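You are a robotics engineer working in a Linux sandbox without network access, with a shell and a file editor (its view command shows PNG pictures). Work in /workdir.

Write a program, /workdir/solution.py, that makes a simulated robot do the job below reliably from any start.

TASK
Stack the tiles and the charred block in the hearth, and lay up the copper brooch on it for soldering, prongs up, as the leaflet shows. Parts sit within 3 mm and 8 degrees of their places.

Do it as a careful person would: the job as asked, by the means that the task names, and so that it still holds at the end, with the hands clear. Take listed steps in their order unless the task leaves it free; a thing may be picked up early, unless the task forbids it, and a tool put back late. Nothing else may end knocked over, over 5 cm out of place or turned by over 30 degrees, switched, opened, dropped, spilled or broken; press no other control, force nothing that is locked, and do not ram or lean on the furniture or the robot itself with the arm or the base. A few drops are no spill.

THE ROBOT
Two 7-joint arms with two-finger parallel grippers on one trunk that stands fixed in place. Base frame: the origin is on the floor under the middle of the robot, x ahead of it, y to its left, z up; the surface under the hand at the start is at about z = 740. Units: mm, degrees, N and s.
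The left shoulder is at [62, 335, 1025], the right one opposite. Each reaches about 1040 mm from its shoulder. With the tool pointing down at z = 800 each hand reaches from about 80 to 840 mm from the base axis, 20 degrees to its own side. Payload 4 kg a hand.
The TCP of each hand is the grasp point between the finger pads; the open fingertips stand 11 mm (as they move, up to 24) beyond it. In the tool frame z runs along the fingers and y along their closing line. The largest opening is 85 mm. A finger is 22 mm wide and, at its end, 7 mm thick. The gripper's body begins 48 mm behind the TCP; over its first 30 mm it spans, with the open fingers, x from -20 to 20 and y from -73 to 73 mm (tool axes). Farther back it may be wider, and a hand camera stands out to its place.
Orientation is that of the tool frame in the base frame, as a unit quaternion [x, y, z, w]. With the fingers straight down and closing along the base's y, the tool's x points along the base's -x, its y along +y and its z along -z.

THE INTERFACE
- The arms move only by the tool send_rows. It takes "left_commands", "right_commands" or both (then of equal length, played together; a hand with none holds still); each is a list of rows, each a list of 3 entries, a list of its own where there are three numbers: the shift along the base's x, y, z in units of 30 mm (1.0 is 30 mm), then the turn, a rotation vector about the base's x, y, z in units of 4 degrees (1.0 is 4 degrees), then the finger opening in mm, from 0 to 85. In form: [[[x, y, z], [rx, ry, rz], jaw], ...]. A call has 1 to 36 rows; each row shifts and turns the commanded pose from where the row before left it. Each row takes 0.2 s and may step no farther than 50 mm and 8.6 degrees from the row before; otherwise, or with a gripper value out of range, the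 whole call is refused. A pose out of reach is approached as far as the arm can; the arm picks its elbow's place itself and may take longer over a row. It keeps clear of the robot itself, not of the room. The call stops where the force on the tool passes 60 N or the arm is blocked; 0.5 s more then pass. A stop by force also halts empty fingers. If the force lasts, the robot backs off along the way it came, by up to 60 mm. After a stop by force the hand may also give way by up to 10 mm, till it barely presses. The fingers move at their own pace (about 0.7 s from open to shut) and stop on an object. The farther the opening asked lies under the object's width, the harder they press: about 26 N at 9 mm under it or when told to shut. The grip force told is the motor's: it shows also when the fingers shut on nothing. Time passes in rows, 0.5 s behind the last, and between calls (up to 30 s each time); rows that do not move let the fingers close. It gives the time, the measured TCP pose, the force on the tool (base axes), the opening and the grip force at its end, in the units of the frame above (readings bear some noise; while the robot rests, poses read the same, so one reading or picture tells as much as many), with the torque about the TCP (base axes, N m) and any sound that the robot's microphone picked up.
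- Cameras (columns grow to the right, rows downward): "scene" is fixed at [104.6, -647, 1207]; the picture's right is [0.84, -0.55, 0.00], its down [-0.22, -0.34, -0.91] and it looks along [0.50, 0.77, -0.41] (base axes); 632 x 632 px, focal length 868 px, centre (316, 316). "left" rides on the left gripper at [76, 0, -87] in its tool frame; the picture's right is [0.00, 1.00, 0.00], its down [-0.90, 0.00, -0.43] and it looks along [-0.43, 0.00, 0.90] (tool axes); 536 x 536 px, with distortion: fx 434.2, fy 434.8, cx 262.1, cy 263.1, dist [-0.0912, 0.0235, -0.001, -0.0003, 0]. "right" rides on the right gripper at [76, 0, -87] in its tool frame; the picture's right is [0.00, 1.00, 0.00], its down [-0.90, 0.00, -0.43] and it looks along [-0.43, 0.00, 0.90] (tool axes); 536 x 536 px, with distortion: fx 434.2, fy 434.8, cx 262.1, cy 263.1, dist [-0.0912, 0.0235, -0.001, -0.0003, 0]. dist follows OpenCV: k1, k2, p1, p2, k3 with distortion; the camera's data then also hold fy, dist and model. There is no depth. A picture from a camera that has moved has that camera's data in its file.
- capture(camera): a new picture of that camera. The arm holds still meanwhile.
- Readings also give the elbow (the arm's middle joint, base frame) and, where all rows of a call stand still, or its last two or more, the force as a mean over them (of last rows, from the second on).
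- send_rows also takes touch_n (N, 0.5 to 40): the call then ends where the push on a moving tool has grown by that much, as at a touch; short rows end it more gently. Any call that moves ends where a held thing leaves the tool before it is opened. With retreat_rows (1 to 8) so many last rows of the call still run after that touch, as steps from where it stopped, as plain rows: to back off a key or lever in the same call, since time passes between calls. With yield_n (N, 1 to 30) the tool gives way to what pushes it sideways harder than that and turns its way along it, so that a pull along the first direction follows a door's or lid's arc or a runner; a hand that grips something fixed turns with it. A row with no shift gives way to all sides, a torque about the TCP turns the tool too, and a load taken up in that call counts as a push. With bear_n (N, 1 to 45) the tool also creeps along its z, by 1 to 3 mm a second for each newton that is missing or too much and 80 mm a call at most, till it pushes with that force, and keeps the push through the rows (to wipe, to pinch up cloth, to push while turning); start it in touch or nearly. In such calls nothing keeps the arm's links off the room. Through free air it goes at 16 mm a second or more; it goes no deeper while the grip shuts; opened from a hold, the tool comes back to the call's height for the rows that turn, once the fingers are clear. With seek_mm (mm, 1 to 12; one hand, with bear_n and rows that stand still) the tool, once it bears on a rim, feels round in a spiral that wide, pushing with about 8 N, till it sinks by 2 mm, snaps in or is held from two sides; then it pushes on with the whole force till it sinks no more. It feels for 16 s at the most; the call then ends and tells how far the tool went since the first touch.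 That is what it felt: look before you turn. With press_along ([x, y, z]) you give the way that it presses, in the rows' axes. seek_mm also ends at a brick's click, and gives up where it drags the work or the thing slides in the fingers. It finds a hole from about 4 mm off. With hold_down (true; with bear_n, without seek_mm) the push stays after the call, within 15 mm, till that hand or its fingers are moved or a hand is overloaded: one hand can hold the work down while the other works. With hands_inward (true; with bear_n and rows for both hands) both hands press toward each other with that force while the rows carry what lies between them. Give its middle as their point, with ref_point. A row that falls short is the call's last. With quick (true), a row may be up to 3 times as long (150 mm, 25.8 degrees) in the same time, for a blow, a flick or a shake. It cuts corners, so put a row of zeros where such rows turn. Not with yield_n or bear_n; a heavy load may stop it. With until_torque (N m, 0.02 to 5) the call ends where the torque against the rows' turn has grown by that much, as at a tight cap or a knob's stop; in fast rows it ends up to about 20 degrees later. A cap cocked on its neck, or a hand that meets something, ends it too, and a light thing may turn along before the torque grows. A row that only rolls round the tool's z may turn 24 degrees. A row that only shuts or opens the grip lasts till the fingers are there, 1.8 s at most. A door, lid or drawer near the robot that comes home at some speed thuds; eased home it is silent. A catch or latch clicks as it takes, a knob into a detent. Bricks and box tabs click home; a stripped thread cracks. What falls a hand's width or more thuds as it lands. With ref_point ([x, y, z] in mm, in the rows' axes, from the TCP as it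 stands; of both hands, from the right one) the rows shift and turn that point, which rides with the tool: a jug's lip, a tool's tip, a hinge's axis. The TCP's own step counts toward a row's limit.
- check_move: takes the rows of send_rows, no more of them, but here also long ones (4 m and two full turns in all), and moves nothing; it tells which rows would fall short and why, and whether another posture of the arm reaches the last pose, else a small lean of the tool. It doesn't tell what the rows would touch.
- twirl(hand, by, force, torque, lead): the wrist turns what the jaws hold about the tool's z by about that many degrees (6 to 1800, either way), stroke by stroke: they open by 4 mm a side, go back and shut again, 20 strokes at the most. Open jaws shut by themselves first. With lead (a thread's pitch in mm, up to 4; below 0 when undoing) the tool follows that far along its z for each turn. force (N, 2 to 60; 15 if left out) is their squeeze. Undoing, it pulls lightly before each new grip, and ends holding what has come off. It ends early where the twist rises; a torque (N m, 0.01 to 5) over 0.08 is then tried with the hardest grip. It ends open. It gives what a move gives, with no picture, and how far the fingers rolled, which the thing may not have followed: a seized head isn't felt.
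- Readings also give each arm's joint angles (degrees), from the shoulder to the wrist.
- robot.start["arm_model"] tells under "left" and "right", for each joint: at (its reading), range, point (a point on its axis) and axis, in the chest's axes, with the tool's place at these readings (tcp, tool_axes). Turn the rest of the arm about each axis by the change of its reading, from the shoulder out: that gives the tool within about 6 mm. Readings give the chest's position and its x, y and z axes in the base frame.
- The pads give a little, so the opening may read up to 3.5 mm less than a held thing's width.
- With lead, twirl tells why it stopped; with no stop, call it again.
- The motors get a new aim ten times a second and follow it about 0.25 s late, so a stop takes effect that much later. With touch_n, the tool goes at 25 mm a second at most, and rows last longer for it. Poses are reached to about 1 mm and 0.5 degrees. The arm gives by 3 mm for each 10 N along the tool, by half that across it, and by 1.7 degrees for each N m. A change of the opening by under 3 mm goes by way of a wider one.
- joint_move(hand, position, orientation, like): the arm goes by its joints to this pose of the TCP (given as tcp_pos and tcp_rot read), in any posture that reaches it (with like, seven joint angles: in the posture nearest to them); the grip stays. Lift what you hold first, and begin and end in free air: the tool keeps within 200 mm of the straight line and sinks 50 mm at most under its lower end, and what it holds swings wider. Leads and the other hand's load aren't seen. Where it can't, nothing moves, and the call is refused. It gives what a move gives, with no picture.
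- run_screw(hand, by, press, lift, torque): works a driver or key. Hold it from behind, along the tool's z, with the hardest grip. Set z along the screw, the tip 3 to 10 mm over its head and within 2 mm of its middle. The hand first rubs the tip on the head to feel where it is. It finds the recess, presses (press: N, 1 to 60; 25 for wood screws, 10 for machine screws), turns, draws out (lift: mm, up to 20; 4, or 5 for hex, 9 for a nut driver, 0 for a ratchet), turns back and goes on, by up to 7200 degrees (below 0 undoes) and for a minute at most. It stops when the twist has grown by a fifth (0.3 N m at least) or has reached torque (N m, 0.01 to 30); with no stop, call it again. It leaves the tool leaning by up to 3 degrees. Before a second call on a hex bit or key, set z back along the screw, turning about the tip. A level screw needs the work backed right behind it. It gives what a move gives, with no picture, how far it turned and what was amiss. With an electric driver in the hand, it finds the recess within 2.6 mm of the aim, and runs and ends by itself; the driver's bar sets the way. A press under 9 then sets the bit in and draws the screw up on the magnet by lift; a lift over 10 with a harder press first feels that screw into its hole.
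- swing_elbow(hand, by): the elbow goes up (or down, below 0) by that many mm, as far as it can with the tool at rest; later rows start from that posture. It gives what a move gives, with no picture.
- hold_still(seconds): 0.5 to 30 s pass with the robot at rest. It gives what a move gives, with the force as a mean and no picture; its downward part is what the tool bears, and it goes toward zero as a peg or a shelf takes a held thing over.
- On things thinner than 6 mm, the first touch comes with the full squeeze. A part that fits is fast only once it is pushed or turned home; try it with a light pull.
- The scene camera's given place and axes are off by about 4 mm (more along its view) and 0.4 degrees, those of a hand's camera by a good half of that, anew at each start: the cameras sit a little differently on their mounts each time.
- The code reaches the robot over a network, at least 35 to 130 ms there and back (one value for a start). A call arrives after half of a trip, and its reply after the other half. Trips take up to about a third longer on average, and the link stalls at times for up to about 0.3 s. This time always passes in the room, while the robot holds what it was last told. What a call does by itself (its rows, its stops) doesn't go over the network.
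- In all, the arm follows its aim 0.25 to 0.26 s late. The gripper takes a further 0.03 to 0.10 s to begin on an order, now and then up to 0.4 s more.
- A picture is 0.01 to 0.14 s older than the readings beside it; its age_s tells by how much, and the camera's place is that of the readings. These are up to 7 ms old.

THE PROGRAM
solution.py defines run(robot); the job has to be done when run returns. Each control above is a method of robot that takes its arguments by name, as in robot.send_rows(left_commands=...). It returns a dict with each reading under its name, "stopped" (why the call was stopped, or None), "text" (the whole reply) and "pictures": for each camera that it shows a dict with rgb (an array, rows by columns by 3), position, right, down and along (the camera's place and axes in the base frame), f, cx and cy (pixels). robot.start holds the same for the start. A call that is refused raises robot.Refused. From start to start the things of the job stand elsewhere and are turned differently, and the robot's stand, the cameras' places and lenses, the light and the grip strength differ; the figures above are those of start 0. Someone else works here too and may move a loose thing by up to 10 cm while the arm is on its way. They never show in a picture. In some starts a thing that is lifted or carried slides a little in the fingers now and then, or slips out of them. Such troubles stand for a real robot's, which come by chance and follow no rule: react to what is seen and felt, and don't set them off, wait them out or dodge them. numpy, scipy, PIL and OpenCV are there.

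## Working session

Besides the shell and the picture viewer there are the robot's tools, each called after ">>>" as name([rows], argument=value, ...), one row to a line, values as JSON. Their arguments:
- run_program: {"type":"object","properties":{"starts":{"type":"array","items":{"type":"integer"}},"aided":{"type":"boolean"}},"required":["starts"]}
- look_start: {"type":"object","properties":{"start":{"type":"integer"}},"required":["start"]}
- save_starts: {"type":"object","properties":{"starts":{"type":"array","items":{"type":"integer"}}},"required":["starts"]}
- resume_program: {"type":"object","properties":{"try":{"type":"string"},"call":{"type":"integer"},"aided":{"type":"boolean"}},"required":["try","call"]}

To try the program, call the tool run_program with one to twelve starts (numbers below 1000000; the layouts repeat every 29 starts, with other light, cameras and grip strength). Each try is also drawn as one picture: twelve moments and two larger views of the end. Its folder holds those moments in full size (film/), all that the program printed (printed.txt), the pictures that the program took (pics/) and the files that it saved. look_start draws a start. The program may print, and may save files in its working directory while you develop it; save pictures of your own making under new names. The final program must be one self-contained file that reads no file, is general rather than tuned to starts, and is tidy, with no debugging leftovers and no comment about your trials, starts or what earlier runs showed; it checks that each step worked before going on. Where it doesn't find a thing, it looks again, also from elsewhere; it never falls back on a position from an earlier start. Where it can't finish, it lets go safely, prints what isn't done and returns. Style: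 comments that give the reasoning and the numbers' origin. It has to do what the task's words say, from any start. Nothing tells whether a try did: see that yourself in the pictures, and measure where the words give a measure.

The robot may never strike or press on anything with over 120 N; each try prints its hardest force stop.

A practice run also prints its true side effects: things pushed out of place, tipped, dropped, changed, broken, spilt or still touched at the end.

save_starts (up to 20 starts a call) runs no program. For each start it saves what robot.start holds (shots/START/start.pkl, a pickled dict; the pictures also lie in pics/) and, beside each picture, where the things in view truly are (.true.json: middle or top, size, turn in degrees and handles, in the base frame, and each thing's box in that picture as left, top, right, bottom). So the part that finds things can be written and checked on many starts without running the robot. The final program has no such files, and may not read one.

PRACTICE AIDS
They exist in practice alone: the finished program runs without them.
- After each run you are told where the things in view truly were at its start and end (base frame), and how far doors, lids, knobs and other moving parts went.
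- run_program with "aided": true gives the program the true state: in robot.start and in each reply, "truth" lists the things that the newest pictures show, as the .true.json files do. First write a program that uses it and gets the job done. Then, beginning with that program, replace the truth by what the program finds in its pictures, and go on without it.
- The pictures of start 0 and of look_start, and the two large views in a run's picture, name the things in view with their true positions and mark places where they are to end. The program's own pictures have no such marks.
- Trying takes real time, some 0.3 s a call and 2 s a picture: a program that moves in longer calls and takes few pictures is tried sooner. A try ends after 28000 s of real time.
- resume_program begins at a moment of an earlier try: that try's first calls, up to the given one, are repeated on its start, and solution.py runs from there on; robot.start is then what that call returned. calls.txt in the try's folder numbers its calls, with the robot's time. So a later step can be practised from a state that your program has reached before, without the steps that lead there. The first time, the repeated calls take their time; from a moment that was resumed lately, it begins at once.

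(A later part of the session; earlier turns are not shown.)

```bash
cd /workdir && wc -l src/*.py solution.py && cat dev/build.sh && cat src/a_geometry.py
```

```text
   290 src/a_geometry.py
   169 src/b_vision.py
   155 src/c_chart.py
   177 src/d_arm.py
   886 src/e_job.py
  1649 solution.py
  3326 total
#!/bin/bash
# build.sh [extra files...] : dev build;  build.sh final : clean build
cd /workdir
if [ "$1" == final ]; then cat src/[a-z]_*.py | grep -v "^ *note(" > solution.py; else cat src/[a-z]_*.py "$@" dev/suffix.py > solution.py; fi
python -m py_compile solution.py && wc -l solution.py
"""Stack the tiles and the block in the hearth and lay up the copper brooch on the block.

The leaflet's order: two tiles into the hearth's pockets, the block across them, the back
plate onto the block's pins, four tubes into the round collars, four small prong settings
into the square ones, the large prong setting into the middle.

The hand cameras chart the table from above. Each part is then measured close up by fitting
the edges of its model to the picture. The collars leave only 0.5 mm of play, less than the
cameras' mounts are off, so the held part and its seat are measured in one and the same
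picture, and the depth at which the part touches tells whether it went in.

Units are mm, degrees and N. A pose is a 4 x 4 matrix in the base frame; a part's origin is
the middle of its underside.
"""
import collections
import contextlib
import functools
import itertools

import cv2
import numpy as np
from numpy.linalg import inv, norm
from scipy.optimize import least_squares
from scipy.spatial.transform import Rotation

TABLE = 740.0  # given with the task


class Trouble(Exception):
    """A step did not work; the text says what was seen or felt."""


class OutOfReach(Trouble):
    """Neither hand can get to a place."""


# ---------------------------------------------------------------------------- poses

def pose(x=0.0, y=0.0, z=0.0, yaw=0.0, pitch=0.0, roll=0.0):
    T = np.eye(4)
    T[:3, :3] = Rotation.from_euler("ZYX", [yaw, pitch, roll], degrees=True).as_matrix()
    T[:3, 3] = x, y, z
    return T


def apply(T, points):
    return points @ T[:3, :3].T + T[:3, 3]


def shifted(T, x=0.0, y=0.0, z=0.0):
    """The pose moved along the base's axes."""
    T = T.copy()
    T[:3, 3] += x, y, z
    return T


def nudged(T, step):
    """The pose moved by a shift and a rotation vector, both in its own axes."""
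    D = np.eye(4)
    D[:3, :3] = Rotation.from_rotvec(step[3:], degrees=True).as_matrix()
    D[:3, 3] = step[:3]
    return T @ D


def offset(A, B):
    """The step that nudges A into B."""
    D = inv(A) @ B
    return np.r_[D[:3, 3], Rotation.from_matrix(D[:3, :3]).as_rotvec(degrees=True)]


def heading(T):
    return np.degrees(np.arctan2(T[1, 0], T[0, 0]))


def tilt(T):
    return np.degrees(np.arccos(np.clip(T[2, 2], -1, 1)))


def apart(A, B):
    """The level distance between two poses."""
    return norm(A[:2, 3] - B[:2, 3])


def wrapped(angle, period=360.0):
    return (angle + period / 2) % period - period / 2


DOWN = pose(pitch=180)  # fingers straight down, closing along y, the camera towards -x


# ---------------------------------------------------------------------------- models

class Solid:
    """An upright box or cylinder; hollow if it has a wall, a mere mark if it has no height."""

    def __init__(self, half, z, at=(0, 0), yaw=0, wall=0, circular=False):
        self.half, self.z, self.wall, self.circular = np.ones(2) * half, z, wall, circular
        self.frame = pose(*at, yaw=yaw)
        self.local = inv(self.frame)

    def shell(self, step):
        """Points on the outline at each level: a box's corners, a dozen round a cylinder."""
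        a = spaced(0, 2 * np.pi, np.pi / (6 if self.circular else 2))
        xy = np.c_[np.cos(a), np.sin(a)] * self.half * (1 if self.circular else np.sqrt(2))
        levels = np.linspace(*self.z, 2 + int((self.z[1] - self.z[0]) / step))
        return apply(self.frame, np.array([(*point, z) for point in xy for z in levels]))

    def holds(self, points, margin=0.02):
        p = apply(self.local, points)
        order = 2 if self.circular else np.inf
        inside = norm(p[:, :2] / (self.half + margin), order, axis=1) < 1
        if self.wall:
            inside &= norm(p[:, :2] / (self.half - self.wall - margin), order, axis=1) > 1
        return inside & (p[:, 2] > self.z[0]) & (p[:, 2] < self.z[1])

    def crossing(self, p, d, half):
        """Where the rays p + t d enter and leave the outline, as values of t."""
        p, d = p[:, :2] / half, d[:, :2] / half
        if not self.circular:
            a, b = (-1 - p) / d, (1 - p) / d
            return np.minimum(a, b).max(1), np.maximum(a, b).min(1)
        a, b = (d * d).sum(1), (p * d).sum(1)
        root = np.sqrt(np.maximum(b * b - a * ((p * p).sum(1) - 1), 0))
        return (-b - root) / a, (-b + root) / a

    def hides(self, points, eye, skin=0.08):
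        """Which points the solid hides; the skin lets points on its own surface be seen."""
        if self.z[0] == self.z[1]:
            return np.zeros(len(points), bool)
        p = apply(self.local, points)
        d = apply(self.local, eye) - p + 1e-7
        a, b = (self.z[0] + skin - p[:, 2]) / d[:, 2], (self.z[1] - skin - p[:, 2]) / d[:, 2]
        enter, leave = self.crossing(p, d, self.half - skin)
        enter = np.maximum(np.maximum(enter, np.minimum(a, b)), 0)
        leave = np.minimum(np.minimum(leave, np.maximum(a, b)), 1)
        if not self.wall:
            return enter < leave
        first, last = self.crossing(p, d, self.half - self.wall + skin)
        return (enter < leave) & ((enter < first) | (leave > last))

    def rims(self, step):
        """Points and tangents along the level edges."""
        found = []
        for half in [self.half, self.half - self.wall][:2 if self.wall else 1]:
            if self.circular:
                a = spaced(0, 2 * np.pi, min(step / half[0], 1.0))
                xy, along = np.c_[np.cos(a), np.sin(a)], np.c_[-np.sin(a), np.cos(a)]
            else:
                u, v = (spaced(-1, 1, step / h) for h in half)
                xy = np.array([(k, s) for k in u for s in (-1, 1)]
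                              + [(s, k) for k in v for s in (-1, 1)])
                along = np.repeat(np.eye(2), [2 * len(u), 2 * len(v)], axis=0)
            for z in {self.z[0] + 0.01, self.z[1] - 0.01} if self.z[0] < self.z[1] else self.z[:1]:
                found.append(np.c_[xy * half, np.full(len(xy), z), along, np.zeros(len(xy))])
        return self.placed(np.vstack(found))

    def uprights(self, step, eye):
        """Points and tangents along a box's corners, or a cylinder's sides as the eye sees them."""
        corners = np.array(list(itertools.product((-1, 1), repeat=2)))
        if self.circular:
            x, y, _ = apply(self.local, eye)
            a = np.arctan2(y, x) + np.array([-1, 1]) * np.arccos(
                min(1, self.half[0] / np.hypot(x, y + 1e-9)))
            corners = np.c_[np.cos(a), np.sin(a)]
        found = [(*c * self.half, z, 0, 0, 1) for c in corners for z in spaced(*self.z, step)]
        return self.placed(np.reshape(found, (-1, 6)))

    def placed(self, edges):
        return np.c_[apply(self.frame, edges[:, :3]), edges[:, 3:] @ self.frame[:3, :3].T]


def spaced(low, high, step):
    """The middles of equal pieces, about one step long, between low and high."""
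    count = int(np.ceil((high - low) / step))
    return low + (np.arange(count) + 0.5) * (high - low) / max(count, 1)


class Shape:
    """A kind of thing, made of solids whose edges are sampled each `step` mm.

    It looks the same after each turn by `period` about its z. `usual` is how well its edges
    agree with a picture of it: thin and dull ones show less.
    """

    def __init__(self, name, solids, step, period=180, usual=0.8):
        self.name, self.solids, self.step = name, solids, step
        self.period, self.usual = period, usual
        self.rims = np.vstack([s.rims(step) for s in solids])
        # The ends of a thin rod are too small to show.
        self.lines = np.vstack([self.exposed(s, s.rims(step)) for s in solids if max(s.half) > 1])
        self.half, self.height = abs(self.rims[:, :2]).max(0), self.rims[:, 2].max()
        self.hull = Solid(self.half + 0.5, (self.rims[:, 2].min() - 0.5, self.height + 0.5))

    def exposed(self, solid, edges):
        """Drops the edges that lie within another solid, or flush in its face."""
        for other in self.solids:
            if other is not solid:
                edges = edges[~other.holds(edges[:, :3])]
        return edges

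    def hides(self, points, eye):
        hidden = self.hull.hides(points, eye)
        if hidden.any():
            hidden[hidden] = np.any([s.hides(points[hidden], eye) for s in self.solids], axis=0)
        return hidden

    def edges(self, eye):
        """Points and tangents (n x 6) of the edges that face the eye."""
        edges = np.vstack([self.lines] + [s.uprights(self.step, eye) for s in self.solids])
        return edges[~self.hides(edges[:, :3], eye)]


# All sizes below were measured in close pictures of the things.
HEARTH_FLOOR, PLATE_FLOOR = 4.0, 2.0
MARK = (PLATE_FLOOR + 0.1,) * 2  # of a hole in the plate only the upper edge shows
POCKETS, PINS = (-33.0, 33.0), (-16.0, 16.0)
# The eight outer seats lie on a 31 mm ring, each turned outward: round, square, round, ...
RING = [pose(yaw=22.5 + 45 * k) @ pose(31.0) for k in range(8)]


def hearth_solids():
    solids = [Solid((95.8, 67.8), (0, HEARTH_FLOOR))]
    solids += [Solid((29.5, 54.5), (HEARTH_FLOOR, 8), (x, 0), wall=3) for x in POCKETS]
    for end in (-1, 1):
        solids.append(Solid((1.75, 33.7), (HEARTH_FLOOR, 26.3), (83.15 * end, 0)))
        for side in (-1, 1):
            solids.append(Solid((5.45, 1.75), (HEARTH_FLOOR, 26.3), (75.95 * end, 31.95 * side)))
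            solids.append(Solid(3.7, (5.4, 5.4), (84.2 * end, 56.1 * side), circular=True))
    return solids


def plate_solids():
    solids = [Solid(26, (0, PLATE_FLOOR), circular=True),
              Solid(10.6, (PLATE_FLOOR, 10), wall=1.1), Solid(6.9, MARK)]
    for k, seat in enumerate(RING):
        at = seat[:2, 3]
        solids += [Solid(10.2, (0, PLATE_FLOOR), at, circular=True),
                   Solid(3.77, MARK, at, circular=True),
                   Solid(7.5, (PLATE_FLOOR, 6), at, heading(seat), wall=1.0) if k % 2 else
                   Solid(8.1, (PLATE_FLOOR, 5.8), at, wall=1.2, circular=True)]
    return solids


def prong_solids(half, bands, top):
    """Two square bands, joined by a prong in each corner and a strut in each side."""
    corners = itertools.product((1 - half, half - 1), repeat=2)
    sides = (half - 0.75) * np.r_[np.eye(2), -np.eye(2)]
    return ([Solid(half, band, wall=0.92) for band in bands]
            + [Solid(0.95, (0, top), corner, circular=True) for corner in corners]
            + [Solid(0.75, (bands[0][1], bands[1][0]), side, circular=True) for side in sides])


HEARTH = Shape("hearth", hearth_solids(), 3.0, usual=0.65)
TILE = Shape("tile", [Solid((49.8, 24.7), (0, 14.8))], 2.0)
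BLOCK = Shape("block", [Solid((79.8, 28.7), (0, 23))]
              + [Solid(1.45, (23, 29.5), (x, 0), circular=True) for x in PINS], 2.0)
PIN_HOLES = Shape("pin holes", [Solid(2.25, MARK, (x, 0), circular=True) for x in PINS], 0.4)
PLATE = Shape("back plate", plate_solids() + PIN_HOLES.solids, 2.0)
TUBE = Shape("tube setting", [Solid(6.2, (0, 14), wall=1.0, circular=True)], 1.0, 15, 0.85)
SMALL = Shape("small prong setting", prong_solids(6, [(0, 5.1), (9.2, 12.3)], 16.6), 1.0, 90, 0.6)
LARGE = Shape("large prong setting", prong_solids(9, [(0, 8), (14, 18.8)], 26), 1.3, 90, 0.65)
SETTINGS = (TUBE, SMALL, LARGE)
# The wide open fingers' rubber faces and backing plates, in the tool frame.
PADS = Shape("pads", [Solid((10.9, half), (-26.8, 9.5), (0, side * y)) for side in (-1, 1)
                      for y, half in ((43.3, 0.8), (46.5, 2.4))], 1.5, usual=0.65)


def fingertip(width):
    """How far the fingertips stand beyond the TCP: they swing on 57 mm links (felt by touch)."""
    return np.sqrt(57.15 ** 2 - (width / 2 - 5) ** 2) - 32.6


def finger_solids(width):
    """Both fingers in the tool frame: the pad, the link behind it, and the knuckle above."""
    tip, solids = fingertip(width), []
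    for half_x, thick, start, end in ((11, 7, 0, 40), (9, 14.5, 7, 42),
                                      (18, max(32, 60 - width / 2), 42, tip + 48)):
        solids += [Solid((half_x, thick / 2), (tip - end, tip - start),
                         (0, side * (width + thick) / 2)) for side in (-1, 1)]
    return solids


class Thing:
    """Something on the table. A setting seen only from afar has no shape yet."""

    def __init__(self, shape, T, measured=False, propped=False):
        self.shape, self.T, self.measured = shape, T, measured
        self.propped = propped  # it has dropped onto other things
        self.seat = None        # once in place: its pose on what bears it
```

```bash
cd /workdir && cat src/e_job.py
```

```text
# ---------------------------------------------------------------------------- holds and seats

Fitting = collections.namedtuple("Fitting", [
    "parent", "seats",  # what the part goes onto, and its poses on that
    "width",            # across the fingers, which close along the part's y
    "tips",             # how high over the part's underside the fingertips clear the seat's rim
    "gap",              # the room for each finger to open in, at the seat
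    "lean",             # how far the hand may lean there and still have enough of the part
    "rim",              # how high above the seat the part catches if it misses
    "play"])            # how far it may be off and still go in

# A way to pick a part: its frame is turned about its z, the hold is the tool's pose in that frame.
Way = collections.namedtuple("Way", "cost arm turn hold skew")


def turned(seats, turns=(0, 180)):
    return [seat @ pose(yaw=turn) for seat in seats for turn in turns]


# On the ring the fingers close along the radius, where the neighbours leave room; on the plate
# they take the middle collar across the pins' line.
RING_SEATS = [shifted(seat, z=PLATE_FLOOR) for seat in turned(RING, (90,))]
FITTINGS = {
    TILE: Fitting(HEARTH, turned(pose(x, 0, HEARTH_FLOOR, 90) for x in POCKETS),
                  width=49.6, tips=7.0, gap=3.0, lean=15, rim=4.0, play=1.2),
    BLOCK: Fitting(HEARTH, turned([pose(z=HEARTH_FLOOR + 15)]),
                   width=57.6, tips=8.0, gap=6.0, lean=20, rim=7.5, play=1.0),
    PLATE: Fitting(BLOCK, turned([pose(z=23)]),
                   width=21.2, tips=3.8, gap=1.7, lean=15, rim=8.0, play=0.8),
    TUBE: Fitting(PLATE, turned(RING_SEATS[0::2]),
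                  width=12.5, tips=6.7, gap=2.2, lean=10, rim=4.0, play=0.6),
    SMALL: Fitting(PLATE, turned(RING_SEATS[1::2]),
                   width=12.0, tips=6.7, gap=2.2, lean=20, rim=4.0, play=0.6),
    LARGE: Fitting(PLATE, turned([pose(z=PLATE_FLOOR)], range(0, 360, 90)),
                   width=18.0, tips=12.0, gap=2.0, lean=20, rim=8.0, play=0.6),
}
STEPS = [TILE] * 2 + [BLOCK, PLATE] + [TUBE] * 4 + [SMALL] * 4 + [LARGE]  # the leaflet's order
PAD = 11.0  # half a finger's width
LEAFLET_MARGIN = 14  # the chart draws a leaflet this much too wide: room to be tried by touch
# Scores are near 1 for a thing that is there and under 0.35 by chance. Between the fingers or
# before other copper, a part shows fewer of its edges.
CLEAR, DIM = 0.6, 0.45


def grasp(shape, pitch=0.0):
    """The hold on an upright part, leaning by `pitch` about the closing line."""
    fitting = FITTINGS[shape]
    # A leaning pad's lower corner must clear the seat's rim; else just the table or the plate.
    corner = fitting.tips if abs(pitch) <= fitting.lean else 1.8 + PLATE_FLOOR * (shape is PLATE)
    height = max(fitting.tips, corner + PAD * abs(np.sin(np.radians(pitch))))
    return pose(z=height, pitch=pitch) @ DOWN @ pose(z=-fingertip(fitting.width))


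def opening(shape, skew=0.0):
    """The opening with which the fingers go down beside a loose part."""
    fitting, angle = FITTINGS[shape], np.radians(abs(skew))
    room = fitting.gap if shape is PLATE else 4.5
    return fitting.width / np.cos(angle) + 2 * PAD * np.tan(angle) + 2 * room


def upward(T):
    """That axis of the pose which points up the most."""
    axis = T[:3, abs(T[2, :3]).argmax()]
    return axis * np.sign(axis[2])


def settled(shape, T, level):
    """How a part that is let go in this pose comes to rest on a level face."""
    swing = np.cross(upward(T), (0, 0, 1))
    T = T.copy()
    T[:3, :3] = Rotation.from_rotvec(swing / np.sinc(np.arcsin(norm(swing)) / np.pi)).apply(
        T[:3, :3].T).T
    return shifted(T, z=level - apply(T, shape.rims[:, :3])[:, 2].min())


def sliding(T):
    """The spread, in its own axes, of a thing that can only slide and turn on a level face."""
    vertical = abs(T[2, :3]) > 0.7
    return np.r_[np.where(vertical, 0.15, 3), np.where(vertical, 5, 0.1)]


FREE = np.repeat((4.0, 5.0), 3)  # the spread of a thing that leans on others


def fallen(thing):
    return thing.shape in SETTINGS and tilt(thing.T) > 30


def standing_poses(shape):
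    return [pose(yaw=turn) for turn in ([0] if shape is TUBE else np.arange(0, 90, 7.5))]


def fallen_poses(shape):
    """A setting on its side or on its head, over the point under its middle."""
    lying = pose(z=shape.half[0], pitch=90) @ pose(z=-shape.height / 2)
    poses = [pose(yaw=turn) @ lying for turn in np.arange(0, 180 if shape is TUBE else 360, 7.5)]
    if shape is not TUBE:
        poses += [T @ pose(z=shape.height, pitch=180) for T in standing_poses(shape)]
    return poses


def attitudes(shape):
    """How a dropped part may lie, in steps of the 3 mm over which a blurred edge draws a corner."""
    if shape in SETTINGS:
        return [pose(yaw=yaw, pitch=pitch) @ pose(yaw=spin)
                for pitch in range(0, 91 if shape is TUBE else 181, 15)
                for yaw in spaced(0, 360, 15 / (np.sin(np.radians(pitch)) + 1e-3))
                for spin in range(0, shape.period, 15)]
    spans = {TILE: ((14, 9), (24, 9), (48, 9)), BLOCK: ((12, 11), (16, 9), (40, 9)),
             PLATE: ((42, 15), (32, 9), (32, 9))}[shape]  # yaw, pitch, roll: the most, how many
    return [pose(0, 0, 0, *angles) for angles in itertools.product(
        *(np.linspace(-most, most, count) for most, count in spans))]


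def middle(thing):
    return apply(thing.T, np.array([0, 0, (thing.shape or SMALL).height / 2]))


# ---------------------------------------------------------------------------- the job

class Job:
    def __init__(self, robot):
        self.arms = [Arm(robot, "left"), Arm(robot, "right")]
        self.troubles = Trouble, robot.Refused, np.linalg.LinAlgError
        self.busy = None   # the arm that is out over the table
        self.loose = []    # the parts that are not yet in place
        self.stack = []    # the hearth and the parts that are in place
        self.ground = np.zeros(GRID.shape[:2], np.float32)  # the heights of all else
        self.table = TABLE
        self.overview = None  # the arm, its pose and its view of the hearth after the last step
        self.explained = None  # the cells where the job itself changes that view
        self.blanks = 0        # how often in a row no part showed where it had changed
        self.unseated = []     # the parts that the last check did not find in their seats

    def placed(self, shape):
        return [thing for thing in self.stack if thing.shape is shape]

    def undone(self):
        """The leaflet's steps that are still to do."""
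        steps = list(STEPS)
        for thing in self.stack[1:]:
            steps.remove(thing.shape)
        return steps

    def others(self, *but):
        """The known things that may stand in a camera's way."""
        return [thing for thing in self.stack + self.loose if thing.measured and thing not in but]

    def heights(self, margin, but=None, trim=0):
        """The heights of all but one thing, widened by a margin; the ground's first trimmed."""
        things = [thing for thing in self.stack + self.loose if thing is not but]
        return grown(relief(grown(self.ground, -trim), things), margin)

    # ------------------------------------------------------------------ moving about

    def travel(self, arm, goal):
        """Takes the hand to the goal, once the other hand is out of the way."""
        if self.busy not in (None, arm):
            side = self.busy.side
            self.travel(self.busy, pose(380, 430 * side, TABLE + 340, 60 * side) @ DOWN)
        self.busy = arm
        # An arm that fell short may get there once its elbow is raised, else from a fresh posture.
        for attempt in range(3):
            if attempt == 2 or arm.flipped():
                self.unwind(arm)
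            if self.fly(arm, goal):
                return
            note('SHORT', arm.tool[:3, 3], goal[:3, 3], offset(arm.tool, goal), arm.reading[arm.name + "_joint angles"])
        raise Trouble(f"the {arm.name} arm fell short of its goal")

    def fly(self, arm, goal):
        """Moves the hand over all that stands on the way; tells whether it got there."""
        points = np.vstack([hand_points(round(arm.width)), hand_points(round(arm.jaw))])
        if arm.held:
            points = np.vstack([points, apply(arm.grip, arm.held.shape.rims[:, :3])])
        # Any loose thing may have been moved, so the way leads over the tallest (31 mm) anywhere.
        heights = np.maximum(self.heights(16, arm.held), 28)
        path = [arm.tool] + arm.between(arm.tool, goal, 25, arm.winding(goal))
        path = [shifted(T, y=-arm.beyond(T)) for T in path[:-1]] + [goal]
        lifts = np.array([max(0, 9 - clearance(apply(T, points), heights)) for T in path])
        steps = np.arange(len(path))
        lifts = (lifts - 18 * abs(steps[:, None] - steps)).max(1)  # ramps, not steps
        stopped = arm.move(*(shifted(T, z=lift) for T, lift in zip(path, lifts)),
                           step=32 if arm.held else 45)
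        if not stopped and lifts[-1] > 0.5 and apart(arm.tool, goal) < 10:
            stopped = arm.move(goal, step=5, touch_n=3)
        if stopped:
            note('STOP', arm.tool[:3, 3], goal[:3, 3], arm.width, arm.reading[arm.name + '_contact_force'])
            raise Trouble(f"the {arm.name} hand was {stopped.split(';')[0]}")
        return norm(offset(arm.tool, goal)) < 10

    def unwind(self, arm):
        """Brings the joints back to the usual posture, where 200 mm round the hand are free."""
        free = pose(420, 200 * arm.side, TABLE + 300, 60 * arm.side) @ DOWN
        # With its last joint at the stop the arm does not follow, so the hand first spins back.
        last = arm.reading[arm.name + "_joint angles"][6]
        eased = shifted(arm.tool, z=40) @ pose(yaw=last - np.clip(last, -120, 120))
        arm.move(shifted(eased, z=-20), eased, shifted(eased, *free[:3, 3] - eased[:3, 3]))
        note('UNWIND', arm.tool[:3, 3], arm.reading[arm.name + "_joint angles"])
        arm.straighten(free)
        note('unwound', arm.tool[:3, 3], arm.reading[arm.name + "_joint angles"])

    def viewpoints(self, point, distance, pitches=(0, -10, -20, 45, 55)):
        """Each arm's tool poses whose camera looks at the point, as (arm, pose).

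        The usual pitches put the camera 20 to 45 degrees off the vertical.
        """
        heights, found = self.heights(16), []
        for farther in (1, 1.35, 1.8):  # a leaflet may be in the hand's way
            for arm, pitch, yaw in itertools.product(self.arms, pitches, range(0, 360, 15)):
                turn = pose(yaw=yaw, pitch=pitch) @ DOWN
                camera = turn @ arm.mount
                T = shifted(turn, *point - farther * distance * camera[:3, 2] - camera[:3, 3])
                if arm.reaches(T) and clearance(apply(T, hand_points(OPEN)), heights) > 20:
                    found.append((arm, T))
            if found:
                return found
        raise OutOfReach("neither camera can be brought near enough")

    def effort(self, arm, T):
        """A rough cost of going there, in mm of travel."""
        return (apart(arm.tool, T) + abs(arm.winding(T)) + 40 * max(0, 20 - arm.bend(T))
                + 3 * tilt(T @ DOWN) + 300 * (self.busy not in (None, arm)))

    def look_from(self, arm, T):
        arm.jaw = OPEN
        self.travel(arm, T)
        return arm.look()

    def look_at(self, point, distance, unlike=()):
        """A picture of the point from the handiest side, or from another than in these views."""
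        def cost(arm, T):
            along = (T @ arm.mount)[:3, 2]
            return self.effort(arm, T) - 1500 * min(
                [0.6] + [norm(along - view.T[:3, 2]) for view in unlike])

        choices = self.viewpoints(point, distance)
        return self.look_from(*min(choices, key=lambda choice: cost(*choice)))

    # ------------------------------------------------------------------ finding things

    def survey(self, failures):
        """Charts the table from 320 mm up, over the leaflet's top; each time from elsewhere."""
        change, stray = self.stray() if self.overview else (0, None)
        aside = (0, 45, -30)[failures % 3]
        front = 340 if failures > 1 else 430  # a tube may roll as far as the table's edge
        views = []
        for arm in sorted(self.arms, key=lambda arm: arm is not self.busy):
            for x, y, yaw in ((front, 110, 5), (600, 110, 10), (600, 330, 35), (front, 330, 35)):
                T = pose(x, (y + aside) * arm.side, TABLE + 320, (yaw + aside / 6) * arm.side)
                views.append(self.look_from(arm, T @ DOWN))
        # Light and shade alone change the view by up to 0.2, and by more where no part shows.
        strays = self.unseated or [stray] * (change > 0.25 and self.blanks < 2)
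        self.unseated = []
        wanted = [shape for shape in self.undone()[len(strays):] if shape not in SETTINGS]
        found, self.ground, wall = chart(views, wanted + [HEARTH] * (not self.stack),
                                         self.stack + strays)
        self.arms[0].wall = max(wall, 480)  # the hand has just been that far
        note('wall', wall)
        self.stack += [thing for thing in found if thing.shape is HEARTH]
        self.loose = strays + [thing for thing in found if thing.shape is not HEARTH]
        # Copper on copper shows less: if a part is missing, a fainter change is worth a look.
        if not strays and change > 0.12 and len(self.loose) < len(self.undone()):
            self.loose.append(stray)
        if not self.stack:
            raise Trouble("the hearth was not found")
        note('survey', len(self.loose), len(self.undone()), [((t.shape.name[:5] if t.shape else '?'), *t.T[:2, 3].round().astype(int).tolist()) for t in found])

    def stray(self):
        """How much the view of the hearth has changed, and the part if it has dropped there."""
        arm, T, before = self.overview
        view, shape = self.look_from(arm, T), self.undone()[0]
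        levels = self.table + relief(np.zeros_like(self.ground), self.stack)
        points = np.dstack([GRID, levels + shape.height / 2])
        change = sample(view.changes(before, self.stack[-1].T[:3, 3]), view.project(points))
        seen = view.shows(points.reshape(-1, 3)).reshape(levels.shape)
        change *= ~grown(self.explained | ~seen, 8)
        near = cv2.GaussianBlur(change, (0, 0), shape.half[1] / 2 / CELL)
        over = near * footprint(HEARTH, self.stack[0].T, GRID, 6)
        # A large part is outlined where its shadow ends, a setting by its strongest change.
        changed = (near >= 0.8 * over.max() if shape in SETTINGS
                   else grown(grown(change > 0.2, 4), -4))
        piece = max(blobs(changed), key=lambda piece: over[piece].max(), default=None)
        if piece is None:
            return 0, None
        xy, sides, yaw = cv2.minAreaRect(GRID[piece].astype(np.float32))
< truncated lines 289-611 >
...   if arm.tool[2, 3] < goal[2, 3] + 1.5:  # the fingertips met what the part rests on
                arm.move(shifted(arm.tool, z=1.2))
                break
        else:
            raise Trouble(f"the fingers touch something on their way down to the {shape.name}")
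        arm.set_jaw(fitting.width - 9)
        note('closed', arm.width, arm.reading[arm.name + '_grip_force'], arm.reading[arm.name + '_contact_force'])
        # The pads give, so that the opening reads up to 3.5 mm less than the part's width.
        if not -4.5 < arm.width - fitting.width < 2 + arm.opened - opening(shape):
            raise Trouble(f"the fingers shut to {arm.width:.1f} mm on the {shape.name}")
        view = arm.look()
        # The pads have centred the part, and turned it into line as far as friction lets them.
        aimed = arm.tool @ inv(way.hold)
        part.T = nudged(aimed, offset(aimed, part.T) * (1, 0, 1, 0, 1, 0))
        spread = np.maximum(0.6 * spread, 0.25)
        turns = range(min(0, -way.skew) - 1, max(0, -way.skew) + 2)
        shows = self.remeasure(view, part, 4 + abs(way.skew) / 3, spread, turns)
        if not shows and not fallen(part):  # at a steep lean the hearth may be in the camera's way
            raise Trouble(f"the {shape.name} does not show between the fingers")
        arm.held, arm.grip = part, inv(arm.tool) @ part.T

    def check_grip(self, arm, view):
        """Measures the held part anew; tells whether it has stayed put between the pads."""
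        part, others = arm.held, self.others(arm.held)
        expected = part.T = arm.tool @ arm.grip
        guesses = [expected @ pose(pitch=pitch) for pitch in range(-12, 13, 3)]
        score, T = 0, expected
        for _, T in scan([view], part.shape, guesses, 5, others, axes=expected[:3, 1:3].T)[:1]:
            score, T, _ = fit([view], part.shape, T, (0.3, 0.3, 0.5, 0.5, 3, 1), others, expected)
        note('grip', view, part.shape, T, score, offset(expected, T), arm.width)
        if score < DIM:
            return False
        part.T, arm.grip = T, inv(arm.tool) @ T
        # A slide along the camera's line of sight does not show, so a part that slid is set down.
        return norm(offset(expected, T) / (1, 1, 1, 3, 3, 3)) < 2

    def lower(self, arm, place, beyond):
        """Lowers the held part onto the place till it touches; gives how high above it that is."""
        above = (arm.tool @ arm.grip)[2, 3] - place[2, 3]
        goal = place @ inv(arm.grip)
        # Rows of 0.6 mm keep the push to a few N in the 0.25 s that a stop takes.
        stopped = arm.move(shifted(goal, z=above - 1.2), shifted(goal, z=-beyond),
                           step=0.6, touch_n=1.5)
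        note('lowered', offset(place, arm.tool @ arm.grip), arm.reading[arm.name + '_contact_force'], stopped and stopped[:16])
        if not arm.holds():
            raise Trouble(f"the {arm.held.shape.name} slipped from the fingers")
        return (arm.tool @ arm.grip)[2, 3] - place[2, 3]

    def let_go(self, arm, jaw):
        part = arm.held
        part.T = arm.tool @ arm.grip
        arm.set_jaw(jaw)
        arm.held = None
        arm.move(shifted(arm.tool, z=4), shifted(arm.tool, z=part.shape.height + 12), step=8)

    def set_down(self, arm, attitude=np.eye(4)):
        """Puts the held part on the table, where it will be measured anew."""
        part, place = arm.held, self.spot(arm, attitude)
        note('SET DOWN', place[:3, 3])
        self.travel(arm, shifted(place, z=38) @ inv(arm.grip))
        self.check_grip(arm, arm.look())
        arm.move(shifted(place, z=10) @ inv(arm.grip), step=4, touch_n=2)
        self.lower(arm, place, beyond=8)
        self.let_go(arm, arm.opened)
        part.T = pose(*middle(part)[:2], self.table, heading(part.T))
        part.shape = None if part.shape in SETTINGS else part.shape
        part.measured = part.propped = False
        self.identify([arm.look()], part)

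    def seat(self, arm, seat):
        """Brings the held part into the seat and leaves it there."""
        part, fitting = arm.held, FITTINGS[arm.held.shape]
        parent = self.placed(fitting.parent)[0]
        note('SEAT', part.shape.name, arm.name)
        self.travel(arm, shifted(parent.T @ seat, z=fitting.rim + 24) @ inv(arm.grip))
        for misses in range(10):  # the arm scatters by as much as the seat has play
            # After two misses the measuring may be at fault too, so the aim goes round the middle.
            aside = fitting.play * (misses > 1) * pose(yaw=137 * misses)[:3, 0]
            aim = self.line_up(arm, parent, shifted(seat, *aside))
            if self.lower(arm, aim, beyond=2.5) < fitting.rim / 2 - 0.6:
                break
            arm.move(shifted(arm.tool, z=3.5), step=2)
        else:
            raise Trouble(f"the {part.shape.name} did not go into its seat")
        self.let_go(arm, fitting.width + 2 * fitting.gap)
        self.loose.remove(part)
        self.stack.append(part)
        part.T, part.seat = parent.T @ seat, seat
        self.review()

    def line_up(self, arm, parent, seat):
        """Steers the held part to just over the seat's rim; gives where to aim it."""
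        part, fitting = arm.held, FITTINGS[arm.held.shape]
        for look in itertools.count():
            view = arm.look()
            if not self.check_grip(arm, view):
                raise Trouble(f"the {part.shape.name} has moved in the fingers")
            if not self.remeasure(view, parent, 2, (1.5, 1.5, 0.3, 0.15, 0.15, 1)):
                raise Trouble(f"the {parent.shape.name} does not show")
            place = parent.T @ seat
            miss = offset(place, part.T)
            note('miss', miss)
            # The arm overshoots small corrections, so only 0.6 of each is asked for.
            aim = nudged(place, np.clip(0.4 * miss, -0.4, 0.4) * (1, 1, 0, 1, 1, 1))
            if look == 4 or (miss[2] < fitting.rim + 7 and norm(miss[:2]) < fitting.play):
                return aim
            # It also ignores steps under 0.7 mm, so each correction comes with one in height.
            height = fitting.rim + (2.5 if miss[2] > fitting.rim + 3.3 else 4)
            arm.move(shifted(aim, z=height) @ inv(arm.grip), step=3, touch_n=2)

    def in_seat(self, view, part):
        """Whether the picture shows the part in its seat, within the task's 3 mm and 8 degrees."""
        fitting = FITTINGS[part.shape]
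        place = part.T = self.placed(fitting.parent)[0].T @ part.seat
        shows = self.remeasure(view, part, 2, (1, 1, 0.3, 0.3, 0.3, 3), (-3, -1.5, 0, 1.5, 3), 0.5)
        miss, part.T = offset(place, part.T), place
        # The two cameras agree to 1.4 mm. A part caught on the rim looks shifted by more.
        return shows and norm(miss[:2]) < fitting.play + 1.4 and abs(miss[5]) < 6

    def review(self):
        """Checks the work, and keeps a view from straight above in case a part drops on it."""
        last = self.stack[-1]
        point, close, views = np.r_[self.stack[0].T[:2, 3], last.T[2, 3]], self.placed(PLATE), []
        # From straight above an empty collar looks like a setting, so these views are slanted.
        doubts = [part for part in self.stack[1:]
                  if part.shape in SETTINGS or part.shape is last.shape]
        while doubts and len(views) < 3:
            views.append(self.look_at(point, 175 if close else 260, views))
            doubts = [part for part in doubts if not self.in_seat(views[-1], part)]
        note('REVIEW', len(views))
        if doubts:
            self.stack = [part for part in self.stack if part not in doubts]
            self.unseated = [Thing(part.shape, part.T, propped=True) for part in doubts]
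            self.explained |= covered([last] * (last not in doubts))
            raise Trouble(f"the {doubts[0].shape.name} does not sit in its place")
        # The camera leans by 25 degrees on its mount, so a hand that leans as much looks down.
        arm, T = min(self.viewpoints(point, 215 if close else 350, (25, 15, 5)),
                     key=lambda choice: self.effort(*choice) - 20 * tilt(choice[1] @ DOWN))
        self.overview, self.explained = (arm, T, self.look_from(arm, T)), covered(self.loose)
        self.blanks = 0

    def rescue(self, part):
        """Pinches a setting that allows no better hold, and takes it to a free place."""
        shape = part.shape
        choices = self.pinches(part, 0) or self.pinches(part, LEAFLET_MARGIN)
        if not choices:
            self.drag(part)
            raise Trouble(f"no hold fitted the {shape.name}")
        _, arm, T, jaw = min(choices, key=lambda choice: choice[0])
        note('RESCUE', shape.name, part.measured, middle(part), 'yaw lean', round(heading(T @ DOWN)), round(tilt(T @ DOWN)), 'jaw', jaw, apply(inv(T @ pose(z=fingertip(jaw))), middle(part)))
        arm.jaw, arm.opened = jaw, jaw + 4
        self.travel(arm, shifted(T, z=shape.height + 10))
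        arm.look()  # this corrects the tool's reading
        if arm.move(shifted(T, z=shape.height), T, step=1.5, touch_n=2):
            if arm.tool[2, 3] > T[2, 3] + 3:
                raise Trouble(f"the fingers touch something on their way down to the {shape.name}")
            arm.move(shifted(arm.tool, z=1.2))
        arm.set_jaw(FITTINGS[shape].width - 9)
        note('closed', arm.width, offset(T, arm.tool))
        if arm.width < FITTINGS[shape].width - 4:
            raise Trouble(f"the fingers shut to {arm.width:.1f} mm on the {shape.name}")
        arm.held, arm.grip = part, inv(arm.tool) @ part.T
        self.set_down(arm, inv(pose(*middle(part))) @ part.T)

    def drag(self, part):
        """Presses the shut fingers on a setting and draws it 20 mm into the open, if they fit."""
        heights, hand, choices = self.heights(2, part), hand_points(0), []
        crowding = cv2.GaussianBlur(heights, (0, 0), 15 / CELL)
        outline = apply(part.T, part.shape.rims[:, :3])
        crown = outline[outline[:, 2] > outline[:, 2].max() - 1]
        pulls = [20 * pose(yaw=turn)[:3, 0] for turn in range(0, 360, 30)]
        for point, yaw, lean, x, y in itertools.product(
                crown[::1 + len(crown) // 8], range(0, 360, 30), (0, -15, 15),
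                (-8, 0, 8), (-4, 0, 4)):
            T = pose(*point, yaw, lean) @ DOWN @ pose(x, y, -fingertip(0))
            if clearance(apply(T, hand), heights) < 1:
                continue
            for arm, pull in itertools.product(self.arms, pulls):
                swept = np.vstack([apply(T, hand) + share * pull for share in (0.3, 0.6, 1)])
                if (arm.reaches(T, lift=35) and arm.reaches(shifted(T, *pull))
                        and clearance(swept, heights) > 1):
                    room = clearance(middle(part)[None] + pull, crowding)
                    choices.append((np.hypot(x, y) / 4 + abs(lean) / 10 - room, arm, T, pull))
        if choices:
            _, arm, T, pull = min(choices, key=lambda choice: choice[0])
            note('DRAG', middle(part), arm.name, (T @ pose(z=fingertip(0)))[:3, 3], heading(T @ DOWN), tilt(T @ DOWN), pull)
            arm.jaw = 0
            self.travel(arm, shifted(T, z=12))
            arm.move(shifted(T, z=-4), step=1, touch_n=1.5)
            arm.move(shifted(arm.tool, *pull), step=4, bear_n=3)
            note('dragged', arm.tool[:3, 3], arm.reading[arm.name + '_contact_force'])
            arm.move(shifted(arm.tool, z=40), step=10)

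    def handle(self, part):
        """Takes the part to its seat, or else to where that can be done."""
        # Only on the table is a part's height known well enough to tell its seat from the rim.
        if not part.propped and not fallen(part) and (route := self.route(part)):
            way, seat = route
            self.pick(part, way)
            self.seat(way.arm, seat)
            return
        choices = self.rightings(part) if fallen(part) else [
            (way, np.eye(4)) for way in self.ferries(part)]
        if choices:
            way, attitude = choices[0]
            self.pick(part, way)
            self.set_down(way.arm, attitude)
        elif part.shape in SETTINGS:
            self.rescue(part)
        else:
            raise OutOfReach(f"neither hand can get at the {part.shape.name}")

    def advance(self, shape):
        """One move toward the next step of the leaflet; what has dropped on the work goes first."""
        for stray in [thing for thing in self.loose if thing.propped and not thing.measured]:
            self.inspect(stray)
            self.blanks = 0 if stray.measured else self.blanks + 1
            if stray.measured:
                return self.handle(stray)
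            if shape not in SETTINGS:
                raise Trouble(f"it does not show how the dropped {shape.name} lies")
            return self.rescue(stray)
        for part in self.find(shape):
            with contextlib.suppress(OutOfReach):  # taking another first may make room
                return self.handle(part)
        raise Trouble(f"no {shape.name} was found within reach")

    def withdraw(self):
        """Leaves nothing in the fingers and lifts the hand clear."""
        arm = self.busy
        if arm is None:
            return
        if arm.holds():
            with contextlib.suppress(*self.troubles):
                self.set_down(arm)
        if arm.holds():  # for want of a free place, it goes straight down till it touches
            height = (arm.tool @ arm.grip)[2, 3] - self.table
            arm.move(shifted(arm.tool, z=-height - 5), step=1.5, touch_n=2)
        arm.held = None
        arm.set_jaw(max(arm.jaw, arm.width + 6))
        arm.move(shifted(arm.tool, z=50), step=15)

    def step(self):
        """Does the leaflet's next step."""
        steps = self.undone()
        for _ in range(8):  # a part may first need setting upright, or passing to the other hand
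            self.advance(steps[0])
            if self.undone() != steps:
                return
        raise Trouble(f"the {steps[0].name} cannot be brought to its seat")

    def work(self):
        """Goes through the steps. After any trouble all is charted anew, up to 8 times a step."""
        failures, charted = 0, False
        while self.undone() and failures < 8:
            try:
                if not charted:
                    self.survey(failures)
                    charted = True
                if not self.stack[0].measured:
                    self.calibrate()
                    self.review()
                self.step()
                failures = 0
            except self.troubles as trouble:
                note('TROUBLE', str(trouble))
                print(f"Looking again, since {trouble}.")
                failures, charted = failures + 1, False
            if not charted or not self.undone():
                self.withdraw()
        if self.undone():
            print("Not done:", ", ".join(shape.name for shape in self.undone()))


def run(robot):
    Job(robot).work()
```

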